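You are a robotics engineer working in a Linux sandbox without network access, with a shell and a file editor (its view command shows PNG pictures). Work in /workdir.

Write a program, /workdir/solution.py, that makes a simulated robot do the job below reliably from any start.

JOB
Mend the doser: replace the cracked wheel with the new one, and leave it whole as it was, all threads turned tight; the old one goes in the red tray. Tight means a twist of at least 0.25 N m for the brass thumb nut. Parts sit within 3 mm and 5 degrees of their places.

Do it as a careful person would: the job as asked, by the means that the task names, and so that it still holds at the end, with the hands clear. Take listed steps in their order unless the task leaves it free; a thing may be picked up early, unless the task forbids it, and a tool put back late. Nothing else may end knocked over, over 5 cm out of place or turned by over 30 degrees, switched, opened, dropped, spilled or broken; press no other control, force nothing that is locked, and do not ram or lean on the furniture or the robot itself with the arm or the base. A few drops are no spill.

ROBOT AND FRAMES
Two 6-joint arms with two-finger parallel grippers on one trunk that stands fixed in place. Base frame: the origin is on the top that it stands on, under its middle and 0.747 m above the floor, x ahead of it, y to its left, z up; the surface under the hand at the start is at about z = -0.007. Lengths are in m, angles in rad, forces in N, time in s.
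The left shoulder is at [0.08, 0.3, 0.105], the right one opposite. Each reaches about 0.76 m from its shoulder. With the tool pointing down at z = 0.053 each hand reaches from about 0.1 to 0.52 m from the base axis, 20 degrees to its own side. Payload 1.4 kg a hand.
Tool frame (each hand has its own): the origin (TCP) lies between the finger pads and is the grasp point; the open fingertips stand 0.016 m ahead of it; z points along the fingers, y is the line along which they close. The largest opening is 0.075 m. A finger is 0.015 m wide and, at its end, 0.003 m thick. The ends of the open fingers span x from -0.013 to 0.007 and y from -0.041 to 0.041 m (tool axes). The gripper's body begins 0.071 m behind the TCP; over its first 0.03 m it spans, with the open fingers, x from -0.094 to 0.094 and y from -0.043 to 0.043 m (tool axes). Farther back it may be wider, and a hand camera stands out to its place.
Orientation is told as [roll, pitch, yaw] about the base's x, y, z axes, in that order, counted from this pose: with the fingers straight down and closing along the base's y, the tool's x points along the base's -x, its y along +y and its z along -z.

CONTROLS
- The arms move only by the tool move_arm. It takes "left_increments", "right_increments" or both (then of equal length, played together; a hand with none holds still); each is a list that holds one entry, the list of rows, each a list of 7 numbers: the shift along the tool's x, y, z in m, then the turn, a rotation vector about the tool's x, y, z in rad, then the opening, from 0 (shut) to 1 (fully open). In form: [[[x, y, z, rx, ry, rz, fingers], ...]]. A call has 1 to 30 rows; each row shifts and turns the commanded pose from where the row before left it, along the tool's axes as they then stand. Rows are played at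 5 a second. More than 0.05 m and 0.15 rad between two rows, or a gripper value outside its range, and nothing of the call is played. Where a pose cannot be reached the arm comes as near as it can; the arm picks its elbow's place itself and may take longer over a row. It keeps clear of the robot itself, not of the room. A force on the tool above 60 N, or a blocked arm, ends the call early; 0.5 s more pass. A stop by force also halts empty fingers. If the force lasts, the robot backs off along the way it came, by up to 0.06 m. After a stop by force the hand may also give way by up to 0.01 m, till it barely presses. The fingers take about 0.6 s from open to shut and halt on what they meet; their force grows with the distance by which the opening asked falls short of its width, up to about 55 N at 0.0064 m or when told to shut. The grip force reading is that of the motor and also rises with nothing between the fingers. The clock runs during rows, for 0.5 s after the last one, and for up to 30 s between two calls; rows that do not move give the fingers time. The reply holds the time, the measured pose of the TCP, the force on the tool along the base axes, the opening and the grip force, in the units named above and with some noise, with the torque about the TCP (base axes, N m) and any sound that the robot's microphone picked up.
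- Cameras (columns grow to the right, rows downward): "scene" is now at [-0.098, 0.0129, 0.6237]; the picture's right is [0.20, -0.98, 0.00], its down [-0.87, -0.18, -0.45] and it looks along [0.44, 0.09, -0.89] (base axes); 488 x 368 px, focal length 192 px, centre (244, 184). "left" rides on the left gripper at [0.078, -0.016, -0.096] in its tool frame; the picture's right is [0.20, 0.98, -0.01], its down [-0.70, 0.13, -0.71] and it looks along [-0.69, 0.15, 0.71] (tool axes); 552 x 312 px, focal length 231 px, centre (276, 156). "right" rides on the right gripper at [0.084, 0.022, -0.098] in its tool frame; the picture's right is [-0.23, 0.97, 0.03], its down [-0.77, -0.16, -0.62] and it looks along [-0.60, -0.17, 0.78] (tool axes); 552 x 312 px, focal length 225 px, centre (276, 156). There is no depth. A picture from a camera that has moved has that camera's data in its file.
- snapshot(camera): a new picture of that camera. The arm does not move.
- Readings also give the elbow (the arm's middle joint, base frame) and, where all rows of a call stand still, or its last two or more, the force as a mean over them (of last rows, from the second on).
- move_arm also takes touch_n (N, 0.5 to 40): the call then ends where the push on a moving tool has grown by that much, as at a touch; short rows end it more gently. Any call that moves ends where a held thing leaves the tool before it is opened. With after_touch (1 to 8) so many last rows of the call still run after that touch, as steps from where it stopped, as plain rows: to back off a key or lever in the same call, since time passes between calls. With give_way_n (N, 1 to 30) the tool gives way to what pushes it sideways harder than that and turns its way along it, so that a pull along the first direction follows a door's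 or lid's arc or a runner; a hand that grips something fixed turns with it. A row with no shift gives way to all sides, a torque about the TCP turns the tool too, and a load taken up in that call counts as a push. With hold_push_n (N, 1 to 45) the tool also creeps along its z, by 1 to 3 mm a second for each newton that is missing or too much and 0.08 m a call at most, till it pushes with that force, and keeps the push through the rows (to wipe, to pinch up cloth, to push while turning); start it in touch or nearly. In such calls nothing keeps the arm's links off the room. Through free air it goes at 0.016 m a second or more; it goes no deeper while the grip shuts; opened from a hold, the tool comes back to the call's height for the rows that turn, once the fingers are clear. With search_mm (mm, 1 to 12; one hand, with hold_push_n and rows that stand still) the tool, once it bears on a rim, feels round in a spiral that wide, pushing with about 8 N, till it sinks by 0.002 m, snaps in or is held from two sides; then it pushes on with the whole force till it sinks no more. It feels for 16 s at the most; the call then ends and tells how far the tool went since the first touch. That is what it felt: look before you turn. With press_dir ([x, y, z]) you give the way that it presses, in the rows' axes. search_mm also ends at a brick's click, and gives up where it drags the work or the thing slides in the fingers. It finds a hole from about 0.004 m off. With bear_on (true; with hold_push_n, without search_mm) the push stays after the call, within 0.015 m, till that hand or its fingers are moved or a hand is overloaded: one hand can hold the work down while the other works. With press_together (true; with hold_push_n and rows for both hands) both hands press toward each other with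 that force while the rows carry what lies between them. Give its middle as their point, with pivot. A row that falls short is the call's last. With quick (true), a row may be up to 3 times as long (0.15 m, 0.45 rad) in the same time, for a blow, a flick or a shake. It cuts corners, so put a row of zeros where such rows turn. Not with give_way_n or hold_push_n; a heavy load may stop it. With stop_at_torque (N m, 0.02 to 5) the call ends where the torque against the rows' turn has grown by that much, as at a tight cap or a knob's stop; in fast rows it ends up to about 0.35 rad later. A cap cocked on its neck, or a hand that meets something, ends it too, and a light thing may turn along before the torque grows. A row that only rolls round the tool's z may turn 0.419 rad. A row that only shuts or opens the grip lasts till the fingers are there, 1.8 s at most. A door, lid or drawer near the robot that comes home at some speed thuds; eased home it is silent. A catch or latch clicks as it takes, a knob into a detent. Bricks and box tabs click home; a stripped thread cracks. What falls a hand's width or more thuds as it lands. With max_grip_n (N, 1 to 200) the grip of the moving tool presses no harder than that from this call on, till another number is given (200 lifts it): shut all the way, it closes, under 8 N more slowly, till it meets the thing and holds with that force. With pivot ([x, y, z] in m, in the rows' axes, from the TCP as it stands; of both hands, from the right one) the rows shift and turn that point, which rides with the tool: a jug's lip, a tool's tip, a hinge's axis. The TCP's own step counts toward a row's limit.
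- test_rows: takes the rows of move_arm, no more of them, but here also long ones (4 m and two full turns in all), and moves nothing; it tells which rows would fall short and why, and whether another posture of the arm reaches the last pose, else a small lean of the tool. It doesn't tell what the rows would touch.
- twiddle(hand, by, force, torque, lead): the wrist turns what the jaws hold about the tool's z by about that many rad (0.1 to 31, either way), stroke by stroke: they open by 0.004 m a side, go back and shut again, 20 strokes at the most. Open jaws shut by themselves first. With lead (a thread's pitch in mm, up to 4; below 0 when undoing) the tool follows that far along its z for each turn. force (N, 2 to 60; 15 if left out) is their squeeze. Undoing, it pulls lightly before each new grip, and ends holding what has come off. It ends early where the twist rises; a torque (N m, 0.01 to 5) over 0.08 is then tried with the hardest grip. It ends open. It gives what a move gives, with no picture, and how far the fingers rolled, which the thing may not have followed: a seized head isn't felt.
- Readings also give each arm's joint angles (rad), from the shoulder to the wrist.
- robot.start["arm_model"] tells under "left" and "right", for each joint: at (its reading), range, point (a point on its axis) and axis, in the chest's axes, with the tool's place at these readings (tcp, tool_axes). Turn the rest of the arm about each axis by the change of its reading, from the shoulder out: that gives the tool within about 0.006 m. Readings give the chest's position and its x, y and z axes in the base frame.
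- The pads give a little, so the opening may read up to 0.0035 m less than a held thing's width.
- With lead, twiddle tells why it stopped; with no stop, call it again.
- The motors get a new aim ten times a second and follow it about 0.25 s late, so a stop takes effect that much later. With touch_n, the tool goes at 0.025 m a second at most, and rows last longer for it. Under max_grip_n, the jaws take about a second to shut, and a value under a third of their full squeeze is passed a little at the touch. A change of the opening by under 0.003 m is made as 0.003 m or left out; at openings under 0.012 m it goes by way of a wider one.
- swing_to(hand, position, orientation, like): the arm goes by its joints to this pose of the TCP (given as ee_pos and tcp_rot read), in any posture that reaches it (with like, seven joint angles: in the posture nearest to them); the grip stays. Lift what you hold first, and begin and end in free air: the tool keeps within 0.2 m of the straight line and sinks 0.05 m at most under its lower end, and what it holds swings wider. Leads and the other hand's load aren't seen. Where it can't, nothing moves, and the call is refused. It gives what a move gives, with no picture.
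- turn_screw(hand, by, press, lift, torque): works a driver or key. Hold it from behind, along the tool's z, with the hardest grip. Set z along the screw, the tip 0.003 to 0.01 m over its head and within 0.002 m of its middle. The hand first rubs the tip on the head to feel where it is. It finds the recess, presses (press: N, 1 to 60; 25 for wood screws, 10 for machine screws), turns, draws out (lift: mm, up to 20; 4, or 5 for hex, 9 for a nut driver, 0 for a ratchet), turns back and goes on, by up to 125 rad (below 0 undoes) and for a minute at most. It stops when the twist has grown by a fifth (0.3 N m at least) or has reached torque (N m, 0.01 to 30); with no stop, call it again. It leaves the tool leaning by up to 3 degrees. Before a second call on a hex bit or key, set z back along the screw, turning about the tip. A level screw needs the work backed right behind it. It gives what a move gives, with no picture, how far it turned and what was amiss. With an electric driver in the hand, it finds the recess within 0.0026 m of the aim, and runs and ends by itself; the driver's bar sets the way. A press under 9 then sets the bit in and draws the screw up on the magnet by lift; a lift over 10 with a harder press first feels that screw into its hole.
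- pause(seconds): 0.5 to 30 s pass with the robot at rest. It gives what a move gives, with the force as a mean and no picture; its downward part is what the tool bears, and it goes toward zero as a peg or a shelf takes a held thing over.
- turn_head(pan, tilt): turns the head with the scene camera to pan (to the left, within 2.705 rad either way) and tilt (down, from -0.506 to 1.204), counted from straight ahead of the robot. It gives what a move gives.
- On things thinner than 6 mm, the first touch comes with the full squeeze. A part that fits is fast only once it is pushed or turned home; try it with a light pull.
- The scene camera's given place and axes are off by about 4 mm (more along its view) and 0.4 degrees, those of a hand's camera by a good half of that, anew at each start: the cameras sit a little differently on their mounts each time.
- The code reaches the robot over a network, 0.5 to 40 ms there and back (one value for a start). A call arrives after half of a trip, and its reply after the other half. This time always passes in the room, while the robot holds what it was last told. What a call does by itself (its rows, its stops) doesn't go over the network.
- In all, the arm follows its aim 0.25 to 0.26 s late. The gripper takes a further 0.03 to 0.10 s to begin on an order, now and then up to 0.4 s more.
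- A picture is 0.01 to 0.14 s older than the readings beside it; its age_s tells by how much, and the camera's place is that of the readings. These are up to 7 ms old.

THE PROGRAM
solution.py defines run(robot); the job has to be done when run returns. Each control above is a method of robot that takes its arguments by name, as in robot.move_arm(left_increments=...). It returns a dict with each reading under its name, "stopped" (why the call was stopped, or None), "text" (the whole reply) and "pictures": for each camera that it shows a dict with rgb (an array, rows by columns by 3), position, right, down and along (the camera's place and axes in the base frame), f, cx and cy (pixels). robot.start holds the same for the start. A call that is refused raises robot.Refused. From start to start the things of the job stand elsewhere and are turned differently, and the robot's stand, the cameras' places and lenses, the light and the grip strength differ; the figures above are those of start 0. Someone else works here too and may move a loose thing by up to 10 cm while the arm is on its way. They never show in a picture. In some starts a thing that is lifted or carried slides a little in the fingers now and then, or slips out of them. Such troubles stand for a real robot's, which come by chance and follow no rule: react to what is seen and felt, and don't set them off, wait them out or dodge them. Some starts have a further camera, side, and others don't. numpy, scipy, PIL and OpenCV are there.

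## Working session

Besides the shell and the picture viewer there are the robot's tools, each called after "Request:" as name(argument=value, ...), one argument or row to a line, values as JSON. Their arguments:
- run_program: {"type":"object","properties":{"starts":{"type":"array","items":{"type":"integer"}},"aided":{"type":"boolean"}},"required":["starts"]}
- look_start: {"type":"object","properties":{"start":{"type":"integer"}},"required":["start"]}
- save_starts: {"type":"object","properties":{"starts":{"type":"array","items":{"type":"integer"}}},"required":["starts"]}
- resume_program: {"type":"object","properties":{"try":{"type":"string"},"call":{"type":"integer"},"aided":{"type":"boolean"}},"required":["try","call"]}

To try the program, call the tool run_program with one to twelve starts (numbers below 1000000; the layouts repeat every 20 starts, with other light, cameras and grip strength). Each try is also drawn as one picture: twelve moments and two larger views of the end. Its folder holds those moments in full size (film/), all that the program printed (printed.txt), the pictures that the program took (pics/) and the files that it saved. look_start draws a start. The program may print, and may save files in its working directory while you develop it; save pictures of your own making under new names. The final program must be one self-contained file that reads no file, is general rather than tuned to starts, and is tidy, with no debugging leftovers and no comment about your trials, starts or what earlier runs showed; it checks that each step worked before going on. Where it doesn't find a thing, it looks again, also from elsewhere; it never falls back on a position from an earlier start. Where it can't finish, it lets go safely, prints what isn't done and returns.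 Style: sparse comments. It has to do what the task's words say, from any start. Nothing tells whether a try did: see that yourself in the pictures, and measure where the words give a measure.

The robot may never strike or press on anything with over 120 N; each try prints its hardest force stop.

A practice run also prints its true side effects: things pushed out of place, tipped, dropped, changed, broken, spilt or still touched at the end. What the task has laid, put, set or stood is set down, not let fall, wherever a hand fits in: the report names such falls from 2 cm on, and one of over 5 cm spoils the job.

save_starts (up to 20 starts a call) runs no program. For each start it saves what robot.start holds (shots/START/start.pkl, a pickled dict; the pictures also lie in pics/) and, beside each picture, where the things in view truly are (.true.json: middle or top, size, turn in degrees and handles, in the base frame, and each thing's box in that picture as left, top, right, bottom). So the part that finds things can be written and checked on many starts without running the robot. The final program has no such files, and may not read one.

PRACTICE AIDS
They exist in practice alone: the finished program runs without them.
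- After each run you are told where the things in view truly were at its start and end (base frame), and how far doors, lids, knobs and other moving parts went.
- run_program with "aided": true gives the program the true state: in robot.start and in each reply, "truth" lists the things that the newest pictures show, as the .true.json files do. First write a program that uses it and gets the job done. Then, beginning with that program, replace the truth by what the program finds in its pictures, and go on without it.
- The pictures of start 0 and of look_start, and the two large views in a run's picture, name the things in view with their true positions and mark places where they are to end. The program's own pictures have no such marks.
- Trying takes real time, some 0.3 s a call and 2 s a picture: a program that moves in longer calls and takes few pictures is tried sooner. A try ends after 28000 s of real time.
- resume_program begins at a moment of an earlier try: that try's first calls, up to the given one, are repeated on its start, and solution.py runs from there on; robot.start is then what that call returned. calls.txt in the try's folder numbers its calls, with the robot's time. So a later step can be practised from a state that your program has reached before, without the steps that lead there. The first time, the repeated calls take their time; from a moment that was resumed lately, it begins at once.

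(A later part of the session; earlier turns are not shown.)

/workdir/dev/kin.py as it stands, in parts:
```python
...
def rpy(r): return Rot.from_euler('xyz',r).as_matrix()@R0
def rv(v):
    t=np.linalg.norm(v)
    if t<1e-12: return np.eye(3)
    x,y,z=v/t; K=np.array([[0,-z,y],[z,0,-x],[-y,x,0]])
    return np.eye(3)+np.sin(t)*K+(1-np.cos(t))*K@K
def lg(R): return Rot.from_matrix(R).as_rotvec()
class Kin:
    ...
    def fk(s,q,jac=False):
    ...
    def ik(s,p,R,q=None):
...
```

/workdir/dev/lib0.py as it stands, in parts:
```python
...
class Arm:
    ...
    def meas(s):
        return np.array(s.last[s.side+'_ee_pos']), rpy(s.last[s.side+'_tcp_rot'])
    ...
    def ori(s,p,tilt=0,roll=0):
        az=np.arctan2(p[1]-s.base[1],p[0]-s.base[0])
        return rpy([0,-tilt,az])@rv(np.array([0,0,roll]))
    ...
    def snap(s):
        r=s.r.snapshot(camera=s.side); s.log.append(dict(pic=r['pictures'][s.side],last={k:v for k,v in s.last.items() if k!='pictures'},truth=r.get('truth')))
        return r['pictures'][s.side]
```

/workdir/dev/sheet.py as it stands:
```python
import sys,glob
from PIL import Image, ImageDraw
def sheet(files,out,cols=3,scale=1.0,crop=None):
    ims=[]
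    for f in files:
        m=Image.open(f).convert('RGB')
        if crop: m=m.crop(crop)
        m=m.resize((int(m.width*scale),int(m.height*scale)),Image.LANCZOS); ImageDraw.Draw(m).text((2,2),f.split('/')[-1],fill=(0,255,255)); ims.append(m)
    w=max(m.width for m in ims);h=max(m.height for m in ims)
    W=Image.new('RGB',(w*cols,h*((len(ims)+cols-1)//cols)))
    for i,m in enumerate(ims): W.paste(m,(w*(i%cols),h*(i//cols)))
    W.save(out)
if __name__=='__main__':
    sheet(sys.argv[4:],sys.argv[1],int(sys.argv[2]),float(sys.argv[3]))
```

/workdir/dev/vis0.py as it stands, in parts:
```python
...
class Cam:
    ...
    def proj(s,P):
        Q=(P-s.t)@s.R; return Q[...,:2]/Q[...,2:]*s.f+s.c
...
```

```bash
cd /workdir; cat > dev/lib1.py <<'E'
class Arm1(Arm):
    off=np.zeros(3); drot=np.eye(3); quiet=True
    def raw(s,p,R,g=None,step=0.03,turn=0.12,hold=0,n=None,**kw):
        if g is not None: s.g=g
        w=lg(s.R.T@R)
        n=n or max(1,int(np.ceil(max(np.linalg.norm(p-s.p)/step,np.linalg.norm(w)/turn))))
        rows=[];Rc=s.R.copy()
        for i in range(n):
            rows.append([*(Rc.T@(p-s.p)/n),*(w/n),s.g]); Rc=Rc@rv(w/n)
        rows+=[[0,0,0,0,0,0,s.g]]*hold
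        for i in range(0,len(rows),30):
            s.last=s.r.move_arm(**{s.side+'_increments':[[list(map(float,r)) for r in rows[i:i+30]]]},**kw)
        s.p,s.R=p,R
        s.tr.append((s.p,s.R,{k:v for k,v in s.last.items() if k.startswith(s.side) or k in('clock','stopped')}))
        return s.last
    tr=[]
    def show(s,tag=''):
        p,R=s.meas(); L=s.last; k=s.side
        extra=[l for l in L['text'].split('\n') if not l.startswith(('left_','right_','chest','head','clock')) and 'joints allow' not in l]
        print(tag,'true~',(p+s.off).round(4),'lag',((p-s.p)*1000).round(1),np.degrees(lg(R@s.R.T)).round(1),'F',L[k+'_force'],'T',L[k+'_wrist_torque'],'w',L[k+'_gripper_width'],L[k+'_grasp_force'],'q6',s.q()[5],'t',L['clock'],L['stopped'],extra)
    def settle(s,p,R,it=6,tol=0.0005,v=False):
        p=np.array(p)-s.off; R=s.drot.T@R
        s.raw(p,R); E=[]
        for i in range(it):
            pm,Rm=s.meas(); e=p-pm; w=lg(R@Rm.T); E.append('%.1f/%.1f'%(np.linalg.norm(e)*1000,np.degrees(np.linalg.norm(w))))
            if np.linalg.norm(e)<tol and np.linalg.norm(w)<0.01: break
            s.raw(s.p+e,rv(w*0.7)@s.R)
        if v: print(E)
    def sync(s): s.p,s.R=s.meas()
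def truth(r,names=None):
    for t in r['truth']:
        if 'centre' in t and t['name']!='leaflet' and (names is None or any(n in t['name'] for n in names)): print('     ',t['name'],t['centre'],t['yaw'],t['tilt'])
E
cat dev/kin.py dev/lib0.py dev/lib1.py > solution.py; cat >> solution.py <<'E'
def run(robot):
    a=Arm1(robot,'right'); rng=np.random.default_rng(0)
    c=np.array([0.32,-0.22,0.11]); R=a.ori(c)
    a.raw(c,R)
    for i in range(8):
        a.settle(c+rng.normal(size=3)*0.006,R,it=8,tol=0.0002,v=True)
    q0,_=a.K.ik(c,R,a.q())
    for j in range(6):
        for d in [0.01,0.02,0.03,0.035,0.04,0.04,0.03,0.02,0.01,0.0,-0.005,-0.01,-0.04,0]:
            q=q0.copy();q[j]+=d
            a.raw(*a.K.fk(q),hold=0)
    for i in range(6):
        q=q0+rng.normal(size=6)*0.03
        P=[a.K.fk(q+A*(-1)**k*np.array([1,1,-1,1,1,1])) for k,A in enumerate(np.r_[np.linspace(0.035,0.004,14),0])]
        rows=[]
        for p,Rr in P:
            rows.append([*(a.R.T@(p-a.p)),*lg(a.R.T@Rr),1.]); a.p,a.R=p,Rr
        a.last=robot.move_arm(right_increments=[[list(map(float,r)) for r in rows]]); a.show('dither'); print(((a.q()-q)*1000).round(0))
    for g in (1,0.6,0.35,0.0):
        a.raw(a.p,a.R,g=g); a.show('g'); a.snap()
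    pickle.dump((a.log,a.tr,robot.start['arm_model']),open('snaps.pkl','wb'))
E
```

```text
(no output)
```

Request:
run_program(
  starts=[11],
  aided=true,
)

```text
start 11: the program ran to its end; ended at 141 s after 171 calls; force stops 0; side effects: none; picture: runs/005_start11/film.png
truly, at the start (base frame, m): new wheel middle [0.3, -0.279, 0.01], turned 91.0 degrees; doser cover middle [0.313, -0.068, 0.092], turned -85.0 degrees; brass thumb nut middle [0.306, 0.012, 0.077], turned -85.0 degrees; brass thumb nut middle [0.319, -0.148, 0.077], turned -85.0 degrees; black doser knob middle [0.313, -0.068, 0.099], turned -85.0 degrees; cracked wheel middle [0.313, -0.068, 0.068], turned -85.0 degrees; red tray top [0.264, 0.181, -0.003], turned -81.0 degrees; red tray middle [0.264, 0.181, 0.006], turned -81.0 degrees; leaflet middle [0.598, -0.022, 0.132], turned -94.0 degrees
truly, at the end (base frame, m): new wheel middle [0.268, -0.235, 0.01], turned 94.0 degrees; doser cover middle [0.313, -0.068, 0.092], turned -85.0 degrees; brass thumb nut middle [0.306, 0.012, 0.077], turned -85.0 degrees; brass thumb nut middle [0.319, -0.148, 0.077], turned -85.0 degrees; black doser knob middle [0.313, -0.068, 0.099], turned -85.0 degrees; cracked wheel middle [0.313, -0.068, 0.068], turned -85.0 degrees; red tray top [0.264, 0.181, -0.003], turned -81.0 degrees; red tray middle [0.264, 0.181, 0.006], turned -81.0 degrees; leaflet middle [0.598, -0.022, 0.132], turned -94.0 degrees
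['5.4/1.2', '0.9/0.5', '1.4/0.1', '2.3/0.3', '2.4/0.4', '1.4/0.2', '1.5/0.0', '1.4/0.1']
['3.1/0.6', '1.0/0.2', '1.3/0.1', '1.3/0.1', '1.3/0.1', '1.1/0.3', '0.9/0.3', '1.0/0.3']
['5.0/0.5', '1.1/0.2', '1.0/0.0', '0.7/0.1', '0.7/0.1', '0.7/0.2', '0.7/0.1', '0.5/0.1']
['3.7/0.1', '1.1/0.1', '1.0/0.1', '1.3/0.2', '1.4/0.3', '1.5/0.4', '1.1/0.2', '1.1/0.2']
['3.1/0.7', '1.0/0.5', '0.8/0.3', '1.0/0.0', '0.9/0.0', '0.8/0.0', '0.8/0.0', '0.9/0.1']
['2.0/0.4', '1.0/0.1', '0.5/0.1', '1.1/0.1', '1.4/0.3', '1.4/0.3', '1.3/0.3', '3.1/0.4']
['2.3/0.2', '1.2/0.1', '1.3/0.1', '0.9/0.1', '0.6/0.2', '0.6/0.2', '0.8/0.2', '0.7/0.2']
['2.6/0.2', '1.7/0.5', '1.8/0.4', '1.2/0.1', '0.8/0.1', '1.0/0.1', '0.6/0.0', '0.6/0.2']
dither true~ [ 0.3285 -0.2082  0.1108] lag [-0.1 -1.6 -2.2] [-0.2  0.3  0.2] F [1.4, 0.5, 1.5] T [-0.03, 0.08, -0.02] w 0.075 0.0 q6 0.0 t 119.4 None []
[-2.  4.  5. -3.  2. -7.]
dither true~ [ 0.3203 -0.2305  0.1123] lag [ 0.5 -1.3 -1. ] [0.1 0.  0.4] F [-1.2, -0.2, -0.8] T [-0.02, 0.03, 0.0] w 0.075 0.1 q6 0.0 t 122.9 None []
[ -3.  -1.   4.  -5.  -1. -11.]
dither true~ [ 0.3023 -0.2229  0.1079] lag [-0.9 -1.2 -0.9] [-0.2  0.2  0.2] F [-4.0, -0.2, -2.0] T [-0.04, -0.02, 0.03] w 0.075 0.1 q6 0.04 t 126.4 None []
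[-1. -1.  5. -1.  1. -5.]
dither true~ [ 0.3178 -0.2152  0.1007] lag [-0.6 -1.3 -1.4] [-0.3  0.4  0.5] F [-2.0, -0.5, -1.3] T [0.05, -0.02, 0.0] w 0.075 0.0 q6 0.049 t 130.0 None []
[ -2.   3.   3.   2.   1. -10.]
dither true~ [ 0.3196 -0.2041  0.0952] lag [-0.9 -0.9 -0.9] [-0.1  0.3  0.2] F [0.3, 1.2, -0.5] T [-0.04, 0.01, -0.01] w 0.075 0.0 q6 0.014 t 133.5 None []
[-1. -0.  5.  1.  0. -6.]
dither true~ [ 0.3127 -0.2276  0.1042] lag [-0.9 -0.2 -1.4] [-0.2  0.3  0.3] F [-1.4, -1.1, -1.8] T [-0.03, 0.01, -0.01] w 0.075 0.1 q6 -0.023 t 137.1 None []
[ 2.  1.  5. -1.  3. -3.]
g true~ [ 0.3127 -0.2276  0.1042] lag [-0.9 -0.2 -1.4] [-0.2  0.3  0.3] F [-2.2, 0.4, -0.9] T [0.01, -0.03, 0.0] w 0.075 0.1 q6 -0.023 t 137.8 None []
g true~ [ 0.313  -0.2277  0.1044] lag [-0.6 -0.3 -1.2] [-0.1  0.2  0.3] F [-3.2, -1.2, -1.1] T [0.03, -0.03, 0.02] w 0.045 0.0 q6 -0.023 t 138.8 None []
g true~ [ 0.3132 -0.2278  0.1046] lag [-0.4 -0.4 -1. ] [-0.1  0.2  0.3] F [-3.2, -0.5, -2.0] T [0.05, -0.01, -0.02] w 0.026 0.2 q6 -0.023 t 139.7 None []
g true~ [ 0.3132 -0.2279  0.1045] lag [-0.4 -0.5 -1.1] [-0.1  0.1  0.3] F [-1.9, -1.1, 0.1] T [0.0, 0.0, 0.04] w 0.0 41.3 q6 -0.023 t 140.7 None []
```

```bash
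cd /workdir; head -8 runs/005*/printed.txt; cd dev; cat > an1.py <<'E'
from kin import *
st=pickle.load(open('../shots/11/start.pkl','rb')); K=Kin(st,'right')
_,tr,_=pickle.load(open('../runs/005_start11/snaps.pkl','rb'))
tr=tr[-88:-4]; q0=K.ik(*tr[-1][:2])[0]
for i,(p,R,L) in enumerate(tr):
    if i>=56 and i%14 not in(4,5,10,11): continue
    qc=K.ik(p,R,q0)[0]; qm=K.ik(np.array(L['right_ee_pos']),rpy(L['right_tcp_rot']),q0)[0]
    J=K.fk(qm,True)[2]
    print(i//14,'%4.0f'%((qc-q0)[i//14]*1000),((qm-qc)*1000).round(0),(J.T@np.r_[L['right_force'],L['right_wrist_torque']]).round(1))
E
python3 an1.py
```

```text
['5.4/1.2', '0.9/0.5', '1.4/0.1', '2.3/0.3', '2.4/0.4', '1.4/0.2', '1.5/0.0', '1.4/0.1']
['3.1/0.6', '1.0/0.2', '1.3/0.1', '1.3/0.1', '1.3/0.1', '1.1/0.3', '0.9/0.3', '1.0/0.3']
['5.0/0.5', '1.1/0.2', '1.0/0.0', '0.7/0.1', '0.7/0.1', '0.7/0.2', '0.7/0.1', '0.5/0.1']
['3.7/0.1', '1.1/0.1', '1.0/0.1', '1.3/0.2', '1.4/0.3', '1.5/0.4', '1.1/0.2', '1.1/0.2']
['3.1/0.7', '1.0/0.5', '0.8/0.3', '1.0/0.0', '0.9/0.0', '0.8/0.0', '0.8/0.0', '0.9/0.1']
['2.0/0.4', '1.0/0.1', '0.5/0.1', '1.1/0.1', '1.4/0.3', '1.4/0.3', '1.3/0.3', '3.1/0.4']
['2.3/0.2', '1.2/0.1', '1.3/0.1', '0.9/0.1', '0.6/0.2', '0.6/0.2', '0.8/0.2', '0.7/0.2']
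['2.6/0.2', '1.7/0.5', '1.8/0.4', '1.2/0.1', '0.8/0.1', '1.0/0.1', '0.6/0.0', '0.6/0.2']
0   10 [-7. 14. -8.  6.  1. -8.] [-0.2 -0.5 -2.5 -1.8  0.1 -0. ]
0   20 [-7. 13. -7.  6.  0. -6.] [-0.2 -0.2 -0.7 -0.5  0.2 -0.1]
0   30 [-8. 14. -8.  7.  0. -6.] [-0.2 -0.2 -0.9 -0.7  0.1 -0. ]
0   35 [-6. 14. -8.  5.  0. -5.] [-0.1  0.1 -0.8 -0.7  0.1 -0. ]
0   40 [-7. 12. -6.  4.  0. -6.] [-0.1 -0.1 -0.5 -0.3  0.1 -0. ]
0   40 [-7. 12. -6.  4.  0. -6.] [-0.2  0.  -0.4 -0.4  0.1 -0. ]
0   30 [-0. 14. -8.  6.  0. -5.] [-0.   0.2 -0.1 -0.3  0.   0. ]
0   20 [ 5. 14. -8.  6.  0. -4.] [ 0.   0.1 -0.4 -0.4 -0.   0. ]
0   10 [ 4. 14. -8.  6.  0. -4.] [ 0.2  0.2 -0.4 -0.5 -0.1 -0. ]
0    0 [ 3. 13. -7.  5.  0. -7.] [-0.  -0.1 -0.6 -0.5  0.  -0. ]
0   -5 [ 4. 14. -9.  6.  0. -6.] [ 0.3  0.1 -0.4 -0.4 -0.2  0.1]
0  -10 [ 3. 13. -6.  4.  0. -7.] [ 0.3 -0.1 -0.5 -0.4 -0.2  0.1]
0  -40 [ 7. 14. -5.  2.  2. -4.] [-0.2 -0.1 -1.  -0.8  0.1 -0.1]
0    0 [-5. 14. -6.  2.  0. -5.] [-0.3  0.1  0.2  0.1  0.2 -0.1]
1   10 [-4.  3. -4.  1.  0. -3.] [-0.3 -0.4 -0.7 -0.2  0.2 -0.1]
1   20 [-4. -7. -1. -3.  0. -3.] [-0.  -0.3 -0.2  0.1  0.  -0.1]
1   30 [ -3. -10.  -0.  -2.   0.  -4.] [-0.1 -0.2  0.   0.2  0.1 -0.1]
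1   35 [-4. -9. -1. -2.  0. -4.] [-0.1 -0.3  0.   0.3  0.1 -0.1]
1   40 [-5. -6. -4. -0.  0. -4.] [ 0.  -0.3  0.1  0.3  0.  -0. ]
1   40 [-5. -6. -4. -0.  0. -4.] [-0.2 -0.1  0.   0.2  0.1 -0. ]
1   30 [-6.  2. -3. -2.  0. -4.] [-0.1 -0.5 -1.2 -0.7  0.1 -0. ]
1   20 [-4. 11. -2. -1.  0. -8.] [-0.1  0.1 -0.4 -0.5  0.1 -0. ]
1   10 [-3. 15. -0. -3.  2. -4.] [-0.3 -0.1 -0.9 -0.8  0.2 -0.1]
1    0 [-4. 17. -2. -1.  0. -6.] [-0.3 -0.2 -1.9 -1.5  0.1 -0. ]
1   -5 [-4. 20. -2.  2.  0. -5.] [-0.1  0.5  0.6  0.   0.1 -0. ]
1  -10 [-4.  9. -2.  1. -0. -5.] [-0.3  0.6  0.2 -0.4  0.1 -0. ]
1  -40 [-8. 13. -0. -1. -0. -9.] [ 0.1  0.  -0.7 -0.7 -0.1  0.1]
1    0 [ -6. -13.  -2.   0.  -0.  -8.] [-0.1 -0.3 -0.   0.4  0.   0. ]
2   10 [-4. -5. -9.  1.  2. -8.] [ 0.1 -0.4 -0.5 -0.2 -0.  -0. ]
2   20 [-7. -3. -7.  1. -2. -8.] [-0.1 -0.3 -0.6 -0.2  0.1 -0. ]
2   30 [-4. -4. -7. -0.  2. -6.] [-0.1 -0.2 -0.3  0.  -0.  -0. ]
2   35 [ -6.  -3. -11.   0.   0.  -7.] [-0.  -0.3 -0.3 -0.   0.   0. ]
2   40 [-7. -3. -9. -0.  0. -7.] [-0.2 -0.8 -1.  -0.1  0.2 -0.1]
2   40 [-7. -3. -9. -0.  0. -7.] [-0.1 -0.4 -0.7 -0.2  0.   0. ]
2   30 [-4. -4.  2. -1.  2. -6.] [ 0.1 -0.5 -1.5 -0.9 -0.1  0. ]
2   20 [-3. -4. 11. -1.  2. -4.] [ 0.   0.2  0.  -0.2  0.  -0.1]
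2   10 [-3. -4. 14. -1.  2. -4.] [-0.4  0.2  0.3  0.2  0.2 -0.1]
2    0 [-4. -4. 16.  0.  2. -4.] [-0.1  0.8  1.9  1.   0.  -0. ]
2   -5 [-3. -4. 13. -1.  1. -5.] [-0.1  0.2  0.3  0.1  0.1  0. ]
2  -10 [-3. -3.  8.  2.  2. -5.] [ 0.2  0.4  1.3  0.8 -0.1  0. ]
2  -40 [-5. -4. 18. -4. -0. -5.] [ 0.2  0.7  1.7  0.9 -0.1  0. ]
2    0 [-6. -3. -9. -3. -0. -4.] [ 0.3 -0.3 -0.1  0.1 -0.1  0.1]
3   10 [-5. -3. -5. -5. -0. -3.] [ 0.1 -0.2 -0.1  0.1 -0.1  0.1]
3   20 [-7. -3. -3. -5.  0. -6.] [ 0.1  0.1  0.6  0.4  0.  -0. ]
3   30 [-8. -1.  1. -7.  0. -7.] [ 0.2  0.3  1.6  1.  -0.1  0.1]
3   35 [ -3.  -3.   3. -12.   2.  -5.] [-0.3 -0.5 -0.9 -0.3  0.2 -0.1]
3   40 [-4. -5.  5. -9.  0. -5.] [-0.1 -0.1 -0.3 -0.2  0.1 -0. ]
3   40 [-4. -5.  5. -9.  0. -5.] [-0.2 -0.   0.1  0.1  0.2 -0. ]
3   30 [-4. -3.  3.  1.  0. -6.] [-0.1  0.2  0.9  0.6  0.1 -0. ]
3   20 [-3. -3.  2.  6.  2. -5.] [ 0.3 -0.1  0.1  0.2 -0.2  0. ]
3   10 [-4. -5.  5.  7.  2. -4.] [ 0.  -0.2 -0.5 -0.2  0.  -0. ]
3    0 [-4. -3.  3.  4.  2. -6.] [ 0.2  0.1  0.4  0.4 -0.2  0. ]
3   -5 [-3. -4.  4.  7.  2. -4.] [-0.1 -0.1  0.2  0.3  0.1 -0. ]
3  -10 [-3. -3.  3.  8.  2. -5.] [-0.2  0.2  0.7  0.5  0.1 -0. ]
3  -40 [-2. -3.  3.  3. -0. -4.] [-0.   0.   0.6  0.6  0.  -0.1]
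3    0 [-3. -3.  2. -1.  1. -5.] [ 0.   0.1 -0.1 -0.2 -0.   0.1]
4   40 [-6. -4.  4. -3. -8. -4.] [ 0.  -0.2 -0.7 -0.3 -0.1 -0. ]
4   40 [ -6.  -3.   3.  -2. -11.  -5.] [-0.2 -0.1  0.4  0.4  0.1 -0. ]
4   -5 [-5. -3.  3.  0.  7. -6.] [-0.   0.1 -0.2 -0.2  0.1 -0. ]
4  -10 [-2. -3.  3.  0. 14. -3.] [-0.1  0.  -0.2 -0.2  0.1 -0.1]
5   40 [ -3.  -3.   3.   0.  -5. -13.] [-0.1 -0.   0.5  0.5  0.  -0.1]
5   40 [ -3.  -3.   3.   0.  -5. -13.] [-0.   0.1  0.5  0.4  0.  -0.1]
5   -5 [-3. -4.  5. -1. -5.  2.] [-0.1  0.   0.3  0.3 -0.   0.1]
5  -10 [-2. -4.  5. -1. -5.  6.] [-0.1  0.1  0.8  0.7 -0.   0.1]
```

```bash
cd /workdir; cat dev/kin.py dev/lib0.py dev/lib1.py > solution.py; cat >> solution.py <<'E'
def run(robot):
    a=Arm1(robot,'right'); a.off=np.array([3.3,-0.6,-5.4])/1000; a.drot=rv(np.radians([-0.47,-1.7,0.8]))
    Z=np.array([0,0,1.])
    R=rpy([0,0,np.radians(5)])
    a.raw(np.array([0.33,-0.25,0.14]),R)
    a.settle([0.313,-0.068,0.138],R,it=1); a.raw(a.p,a.R,g=0.65); a.snap()
    a.settle([0.313,-0.068,0.104],R,it=3); a.snap()
    a.raw(a.p,a.R,g=0.0); a.show('shut'); a.snap()
    for i in range(9):
        a.raw(a.p+Z*0.004,a.R); a.show('pull'); truth(a.last,['knob'])
    a.snap()
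    a.settle([0.2,-0.14,0.14],R,it=0)
    a.settle([0.2,-0.14,0.02],R,it=1); a.snap()
    for i in range(8):
        a.raw(a.p-Z*0.003,a.R); a.show('down'); truth(a.last,['knob'])
    a.raw(a.p+Z*0.01,a.R); a.show('relax')
    a.raw(a.p,a.R,g=0.6); a.raw(a.p+Z*0.12,a.R); truth(a.last,['knob'])
    R=rpy([0,0,np.radians(30)])
    a.settle([0.3195,-0.148,0.125],R,it=1); a.raw(a.p,a.R,g=0.55); a.snap()
    a.settle([0.3195,-0.148,0.089],R,it=3); a.snap()
    a.raw(a.p,a.R,g=0.0); a.show('shut'); a.snap()
    for i in range(4):
        a.last=robot.twiddle(hand='right',by=-12.5,force=30,lead=-1.0,torque=1.0); a.show('tw'); truth(a.last,['nut']); a.snap()
        if a.last['right_grasp_force']>5: break
    pickle.dump((a.log,a.tr),open('snaps.pkl','wb'))
E
```

```text
(no output)
```

Request:
run_program(
  starts=[11],
  aided=true,
)

```text
start 11: the program ran to its end; ended at 70 s after 48 calls; force stops 0; side effects: doser nut is still touched; picture: runs/006_start11/film.png
truly, at the start (base frame, m): new wheel middle [0.3, -0.279, 0.01], turned 91.0 degrees; doser cover middle [0.313, -0.068, 0.092], turned -85.0 degrees; brass thumb nut middle [0.306, 0.012, 0.077], turned -85.0 degrees; brass thumb nut middle [0.319, -0.148, 0.077], turned -85.0 degrees; black doser knob middle [0.313, -0.068, 0.099], turned -85.0 degrees; cracked wheel middle [0.313, -0.068, 0.068], turned -85.0 degrees; red tray top [0.264, 0.181, -0.003], turned -81.0 degrees; red tray middle [0.264, 0.181, 0.006], turned -81.0 degrees; leaflet middle [0.598, -0.022, 0.132], turned -94.0 degrees
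truly, at the end (base frame, m): new wheel middle [0.3, -0.279, 0.01], turned 91.0 degrees; doser cover middle [0.313, -0.068, 0.092], turned -85.0 degrees; brass thumb nut middle [0.306, 0.012, 0.077], turned -85.0 degrees; brass thumb nut middle [0.319, -0.148, 0.077], turned 14.0 degrees; black doser knob middle [0.208, -0.142, 0.006], turned -93.0 degrees; cracked wheel middle [0.313, -0.068, 0.068], turned -85.0 degrees; red tray top [0.264, 0.181, -0.003], turned -81.0 degrees; red tray middle [0.264, 0.181, 0.006], turned -81.0 degrees; leaflet middle [0.598, -0.022, 0.132], turned -94.0 degrees
 0.031 54.2 q6 0.588 t 15.5 None []
      black doser knob [0.315, -0.066, 0.138] -85.0 1
down true~ [ 0.2032 -0.1371  0.0216] lag [6.6 5.5 8.2] [ 0.8 -1.7 -0.4] F [1.5, 0.6, 7.1] T [0.32, -0.61, -0.05] w 0.031 54.1 q6 0.651 t 19.9 None []
      black doser knob [0.204, -0.135, 0.019] -86.0 2
down true~ [ 0.2035 -0.1373  0.0214] lag [ 6.9  5.3 11. ] [ 0.8 -1.7 -0.4] F [0.4, -0.7, 9.7] T [0.52, -0.77, -0.18] w 0.031 54.1 q6 0.649 t 20.6 None []
      black doser knob [0.204, -0.135, 0.019] -86.0 2
down true~ [ 0.2034 -0.1372  0.0212] lag [ 6.8  5.4 13.8] [ 0.8 -1.7 -0.4] F [-0.4, -0.5, 11.7] T [0.72, -1.08, -0.22] w 0.031 53.6 q6 0.649 t 21.4 None []
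      black doser knob [0.204, -0.135, 0.019] -86.0 2
down true~ [ 0.204  -0.1372  0.0207] lag [ 7.4  5.4 16.3] [ 1.1 -2.  -0.2] F [-1.1, -1.4, 16.0] T [0.76, -1.15, -0.27] w 0.031 53.8 q6 0.648 t 22.1 None []
      black doser knob [0.205, -0.134, 0.019] -86.0 3
down true~ [ 0.204  -0.1369  0.0197] lag [ 7.4  5.7 18.3] [ 1.6 -2.3 -0.2] F [-1.9, -2.2, 17.8] T [0.85, -1.25, -0.25] w 0.031 54.0 q6 0.646 t 22.8 None []
      black doser knob [0.205, -0.134, 0.018] -85.0 3
down true~ [ 0.2041 -0.1369  0.0195] lag [ 7.5  5.7 21.1] [ 1.7 -2.2 -0.2] F [-3.0, -3.8, 19.6] T [1.06, -1.49, -0.25] w 0.031 54.4 q6 0.642 t 23.5 None []
      black doser knob [0.205, -0.134, 0.018] -85.0 3
down true~ [ 0.2043 -0.137   0.018 ] lag [ 7.7  5.6 22.6] [ 1.7 -2.2 -0.2] F [-4.2, -4.0, 20.6] T [1.02, -1.46, -0.3] w 0.031 54.2 q6 0.642 t 24.3 None []
      black doser knob [0.205, -0.134, 0.017] -85.0 4
down true~ [ 0.2039 -0.137   0.0169] lag [ 7.3  5.6 24.5] [ 2.  -2.2  0.1] F [-4.2, -4.5, 22.1] T [1.11, -1.53, -0.31] w 0.031 54.2 q6 0.637 t 25.0 None []
      black doser knob [0.205, -0.134, 0.017] -85.0 4
relax true~ [ 0.2049 -0.137   0.019 ] lag [ 8.3  5.6 16.6] [ 2.3 -2.5  0. ] F [-2.8, -3.5, 15.9] T [0.79, -1.21, -0.21] w 0.031 54.5 q6 0.635 t 25.7 None []
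      black doser knob [0.208, -0.142, 0.006] -93.0 0
shut true~ [ 0.3209 -0.1511  0.0886] lag [ 1.6 -2.7  1.3] [-0.8 -0.7  0.2] F [0.6, 0.0, -0.3] T [-0.1, 0.1, -0.02] w 0.0246 53.9 q6 0.009 t 34.2 None []
tw true~ [ 0.3214 -0.1491  0.0841] lag [ 2.1 -0.7 -3.2] [  4.    0.3 125.4] F [3.7, 0.8, 2.0] T [0.15, 0.0, -0.05] w 0.0246 26.8 q6 -2.049 t 69.9 the arm has no room for the strokes ['fingers rolled: -1.798', 'strokes: 5', 'stopped: the arm has no room for the strokes']
      brass thumb nut [0.306, 0.012, 0.077] -85.0 0
      brass thumb nut [0.319, -0.148, 0.077] 14.0 0
```

```bash
cd /workdir; head -26 runs/006*/printed.txt;  python3 dev/sheet.py pics/s.png 3 1 $(ls runs/006_start11/pics/*_right.png | sed -n '3,11p')
```

```text
shut true~ [ 0.3124 -0.0703  0.1023] lag [ 0.1 -4.7 -6.8] [-1.3  0.8 -0.2] F [2.7, 2.2, 0.5] T [-0.1, 0.01, 0.04] w 0.031 54.1 q6 0.588 t 8.8 None []
pull true~ [ 0.3116 -0.0706  0.1024] lag [ -0.7  -5.  -10.7] [-1.5  1.  -0. ] F [-6.0, -5.3, -6.8] T [0.13, 0.0, -0.04] w 0.031 53.9 q6 0.588 t 9.6 None []
      black doser knob [0.313, -0.068, 0.099] -85.0 0
pull true~ [ 0.3125 -0.0705  0.1082] lag [ 0.2 -4.9 -8.9] [-1.5  0.9 -0.1] F [-1.0, -0.9, -4.0] T [0.0, -0.09, 0.02] w 0.031 53.8 q6 0.588 t 10.4 None ['heard: pop']
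      black doser knob [0.313, -0.068, 0.104] -85.0 0
pull true~ [ 0.3128 -0.0706  0.1136] lag [ 0.5 -5.  -7.5] [-1.5  0.8 -0.1] F [-1.9, -1.4, -2.9] T [-0.03, -0.1, 0.0] w 0.031 53.5 q6 0.588 t 11.1 None []
      black doser knob [0.313, -0.068, 0.11] -85.0 0
pull true~ [ 0.3138 -0.0701  0.1175] lag [ 1.5 -4.5 -7.6] [-1.2  0.7 -0.1] F [-1.8, -1.2, -2.7] T [-0.01, -0.05, 0.0] w 0.031 53.6 q6 0.588 t 11.8 None []
      black doser knob [0.314, -0.067, 0.114] -85.0 0
pull true~ [ 0.3148 -0.0686  0.1236] lag [ 2.5 -3.  -5.5] [-0.9  0.2 -0.2] F [-2.8, -2.7, -3.4] T [-0.06, -0.1, 0.0] w 0.031 54.2 q6 0.588 t 12.6 None []
      black doser knob [0.316, -0.066, 0.12] -85.0 1
pull true~ [ 0.3139 -0.0692  0.1264] lag [ 1.6 -3.6 -6.7] [-1.   0.4 -0. ] F [-1.2, 0.0, -3.2] T [-0.07, -0.12, 0.02] w 0.031 54.3 q6 0.588 t 13.3 None []
      black doser knob [0.315, -0.066, 0.123] -85.0 1
pull true~ [ 0.3145 -0.0686  0.1318] lag [ 2.2 -3.  -5.3] [-0.9  0.2 -0. ] F [-1.1, -2.1, -3.2] T [-0.03, -0.07, 0.02] w 0.031 54.0 q6 0.588 t 14.0 None []
      black doser knob [0.315, -0.066, 0.129] -85.0 1
pull true~ [ 0.3141 -0.0693  0.1356] lag [ 1.8 -3.7 -5.5] [-0.9  0.2 -0. ] F [-2.0, -1.6, -2.7] T [-0.05, -0.09, -0.02] w 0.031 54.1 q6 0.588 t 14.8 None []
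      black doser knob [0.315, -0.066, 0.132] -85.0 1
pull true~ [ 0.314  -0.0694  0.1415] lag [ 1.7 -3.8 -3.6] [-0.8  0.1 -0.2] F [-5.3, -4.8, -4.9] T [-0.02, -0.12, 0.0] w 0.031 54.2 q6 0.588 t 15.5 None []
      black doser knob [0.315, -0.066, 0.138] -85.0 1
down true~ [ 0.2032 -0.1371  0.0216] lag [6.6 5.5 8.2] [ 0.8 -1.7 -0.4] F [1.5, 0.6, 7.1] T [0.32, -0.61, -0.05] w 0.031 54.1 q6 0.651 t 19.9 None []
      black doser knob [0.204, -0.135, 0.019] -86.0 2
down true~ [ 0.2035 -0.1373  0.0214] lag [ 6.9  5.3 11. ] [ 0.8 -1.7 -0.4] F [0.4, -0.7, 9.7] T [0.52, -0.77, -0.18] w 0.031 54.1 q6 0.649 t 20.6 None []
      black doser knob [0.204, -0.135, 0.019] -86.0 2
down true~ [ 0.2034 -0.1372  0.0212] lag [ 6.8  5.4 13.8] [ 0.8 -1.7 -0.4] F [-0.4, -0.5, 11.7] T [0.72, -1.08, -0.22] w 0.031 53.6 q6 0.649 t 21.4 None []
      black doser knob [0.204, -0.135, 0.019] -86.0 2
down true~ [ 0.204  -0.1372  0.0207] lag [ 7.4  5.4 16.3] [ 1.1 -2.  -0.2] F [-1.1, -1.4, 16.0] T [0.76, -1.15, -0.27] w 0.031 53.8 q6 0.648 t 22.1 None []
```

View /workdir/pics/s.png

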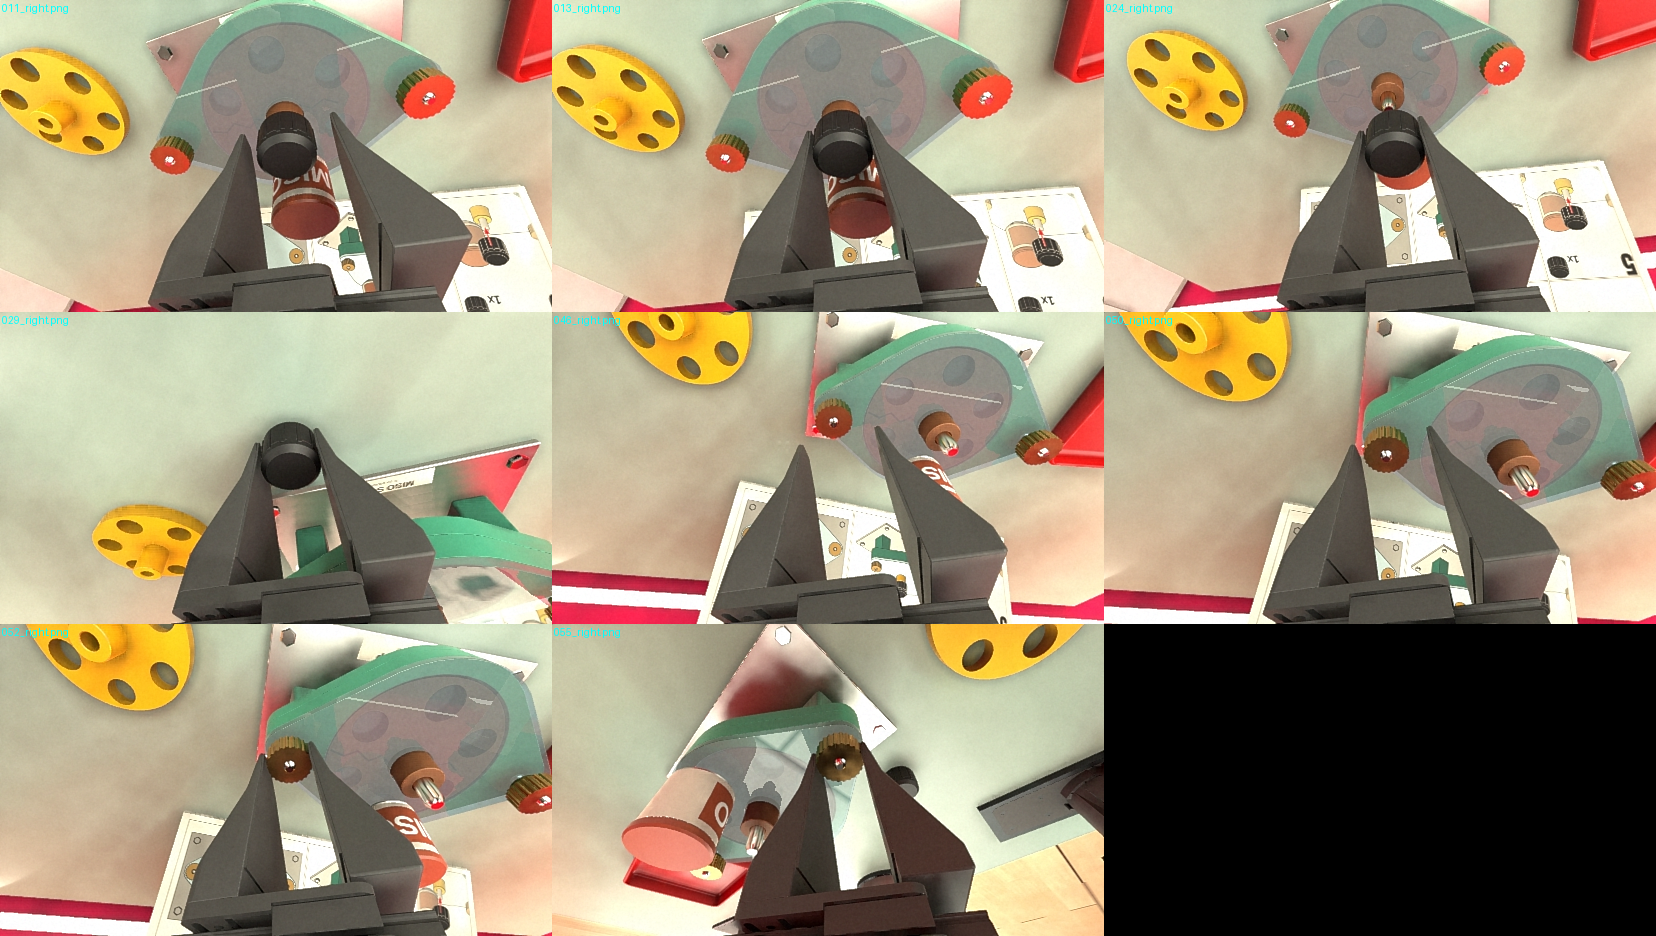

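```bash
cd /workdir; ls runs/006_start11/film; python3 -c "
from PIL import Image
import glob
F=sorted(glob.glob('runs/006_start11/film/*'))
print(Image.open(F[0]).size)
W=Image.new('RGB',(1500,1000))
for k,i in enumerate([1,2,4,6,8,11]):
    m=Image.open(F[i]);w,h=m.size
    W.paste(m.crop((int(w*.45),int(h*.2),int(w*.45+h*.5),int(h*.7))).resize((500,500),Image.BICUBIC),(500*(k%3),500*(k//3)))
W.save('pics/z2.png')
"
```

```text
00_0s.png
01_6s.png
02_6s.png
03_11s.png
04_17s.png
05_22s.png
06_22s.png
07_28s.png
08_33s.png
09_70s.png
10_70s.png
11_70s.png
(640, 400)
```

View /workdir/pics/z2.png

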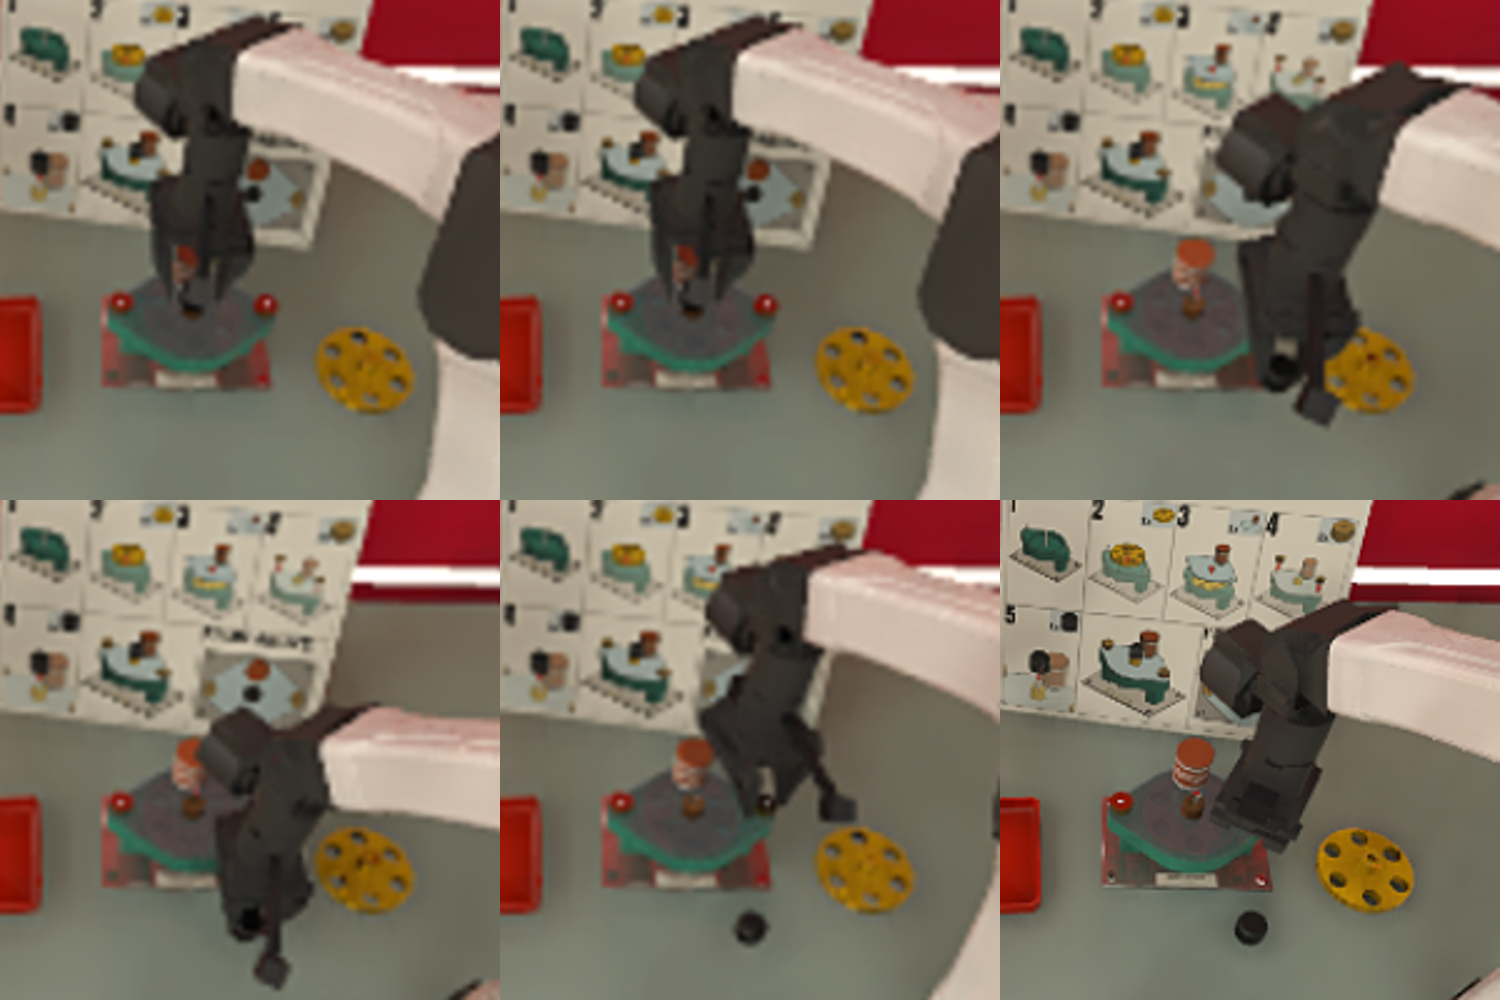

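```bash
cd /workdir; python3 -c "
from PIL import Image, ImageDraw
import glob,numpy as np
F=sorted(glob.glob('runs/005_start11/pics/*right.png'))[1:]
W=Image.new('RGB',(2208,1040))
for k,f in enumerate(F):
    m=Image.open(f); a=(np.array(m)/255.)**0.6*255; m=Image.fromarray(a.astype('uint8')).resize((1104,624),Image.BICUBIC).crop((0,104,1104,624))
    W.paste(m,(1104*(k%2),520*(k//2)))
W.save('pics/z2.png')
"
```

```text
(no output)
```

View /workdir/pics/z2.png

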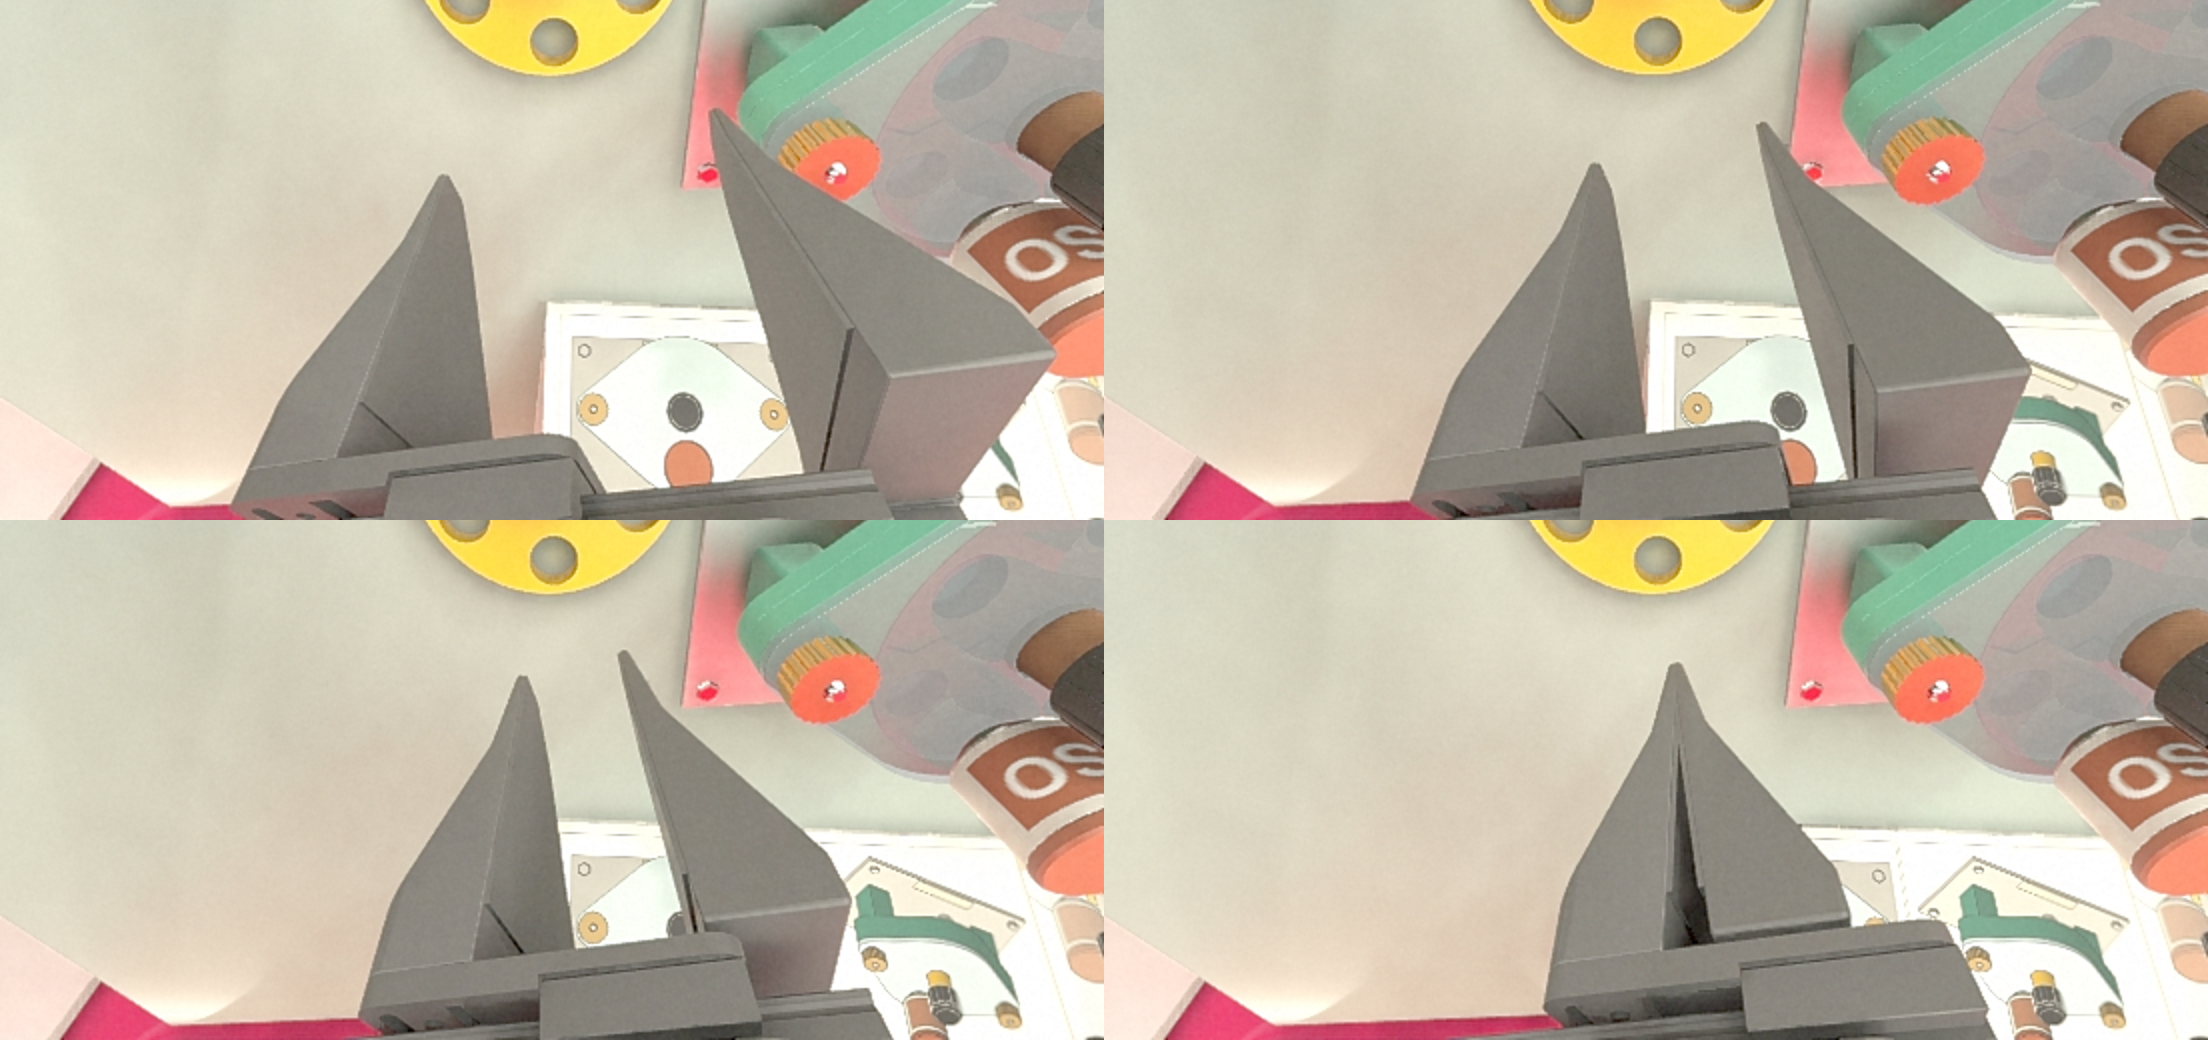

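```bash
cd /workdir/dev; cat > tri.py <<'E'
from vis0 import *
L,tr,_=pickle.load(open('../runs/005_start11/snaps.pkl','rb'))
cams=[]
for l in L:
    c=Cam(l['pic']); p=np.array(l['last']['right_ee_pos']); R=rpy(l['last']['right_tcp_rot']); c.t=R.T@(c.t-p); c.R=R.T@c.R; cams.append(c)
print(c.t,c.R.T,c.f)
W=[l['last']['right_gripper_width'] for l in L]
for name,sg,U in [('rtip',1,[(716,109),(658,123),(624,131),(575,143)]),('ltip',-1,[(444,175),(491,163),(522,156),(570,143)]),('r inner',1,[(890,378),(774,390),(707,396),(611,408)]),('r outer',1,[(1055,355),(925,372),(850,380),(745,394)]),('r slot',1,[(850,328),(747,345),(685,355)]),('l base outer',-1,[(233,512),(308,497),(360,493),(441,482)]),('l base outer lo',-1,[(247,473),(322,458),(372,455),(448,445)]),('l base inner',-1,[(570,440),(676,428),(740,416),(846,405)]),('l far tip',-1,[(461,198),(507,187),(537,180)])]:
    f=lambda P:np.concatenate([c.proj(P+[0,sg*w/2,0])-((np.array(u)+[0,104])/2-0.5) for c,w,u in zip(cams,W,U)])
    s=least_squares(f,[0,0,-0.02]); print(name,(s.x*1000).round(1),abs(s.fun).max().round(1))
E
python3 tri.py
```

```text
[ 0.0778  0.0176 -0.0974] [[-0.2855  0.9584  0.0045]
 [-0.7335 -0.2155 -0.6446]
 [-0.6168 -0.1873  0.7645]] 233.0
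rtip [10.   3.7 12.1] 0.6
ltip [11.3  2.  10.7] 0.8
r inner [ 10.3   6.9 -63.7] 2.1
r outer [  9.9  26.  -63.9] 1.5
r slot [  8.6   5.9 -55.2] 0.4
l base outer [ 10.2 -20.2 -71. ] 1.8
l base outer lo [ 11.1 -19.4 -65.8] 1.5
l base inner [ 10.3  37.4 -67.1] 1.5
l far tip [-0.   2.1 13.8] 0.1
```

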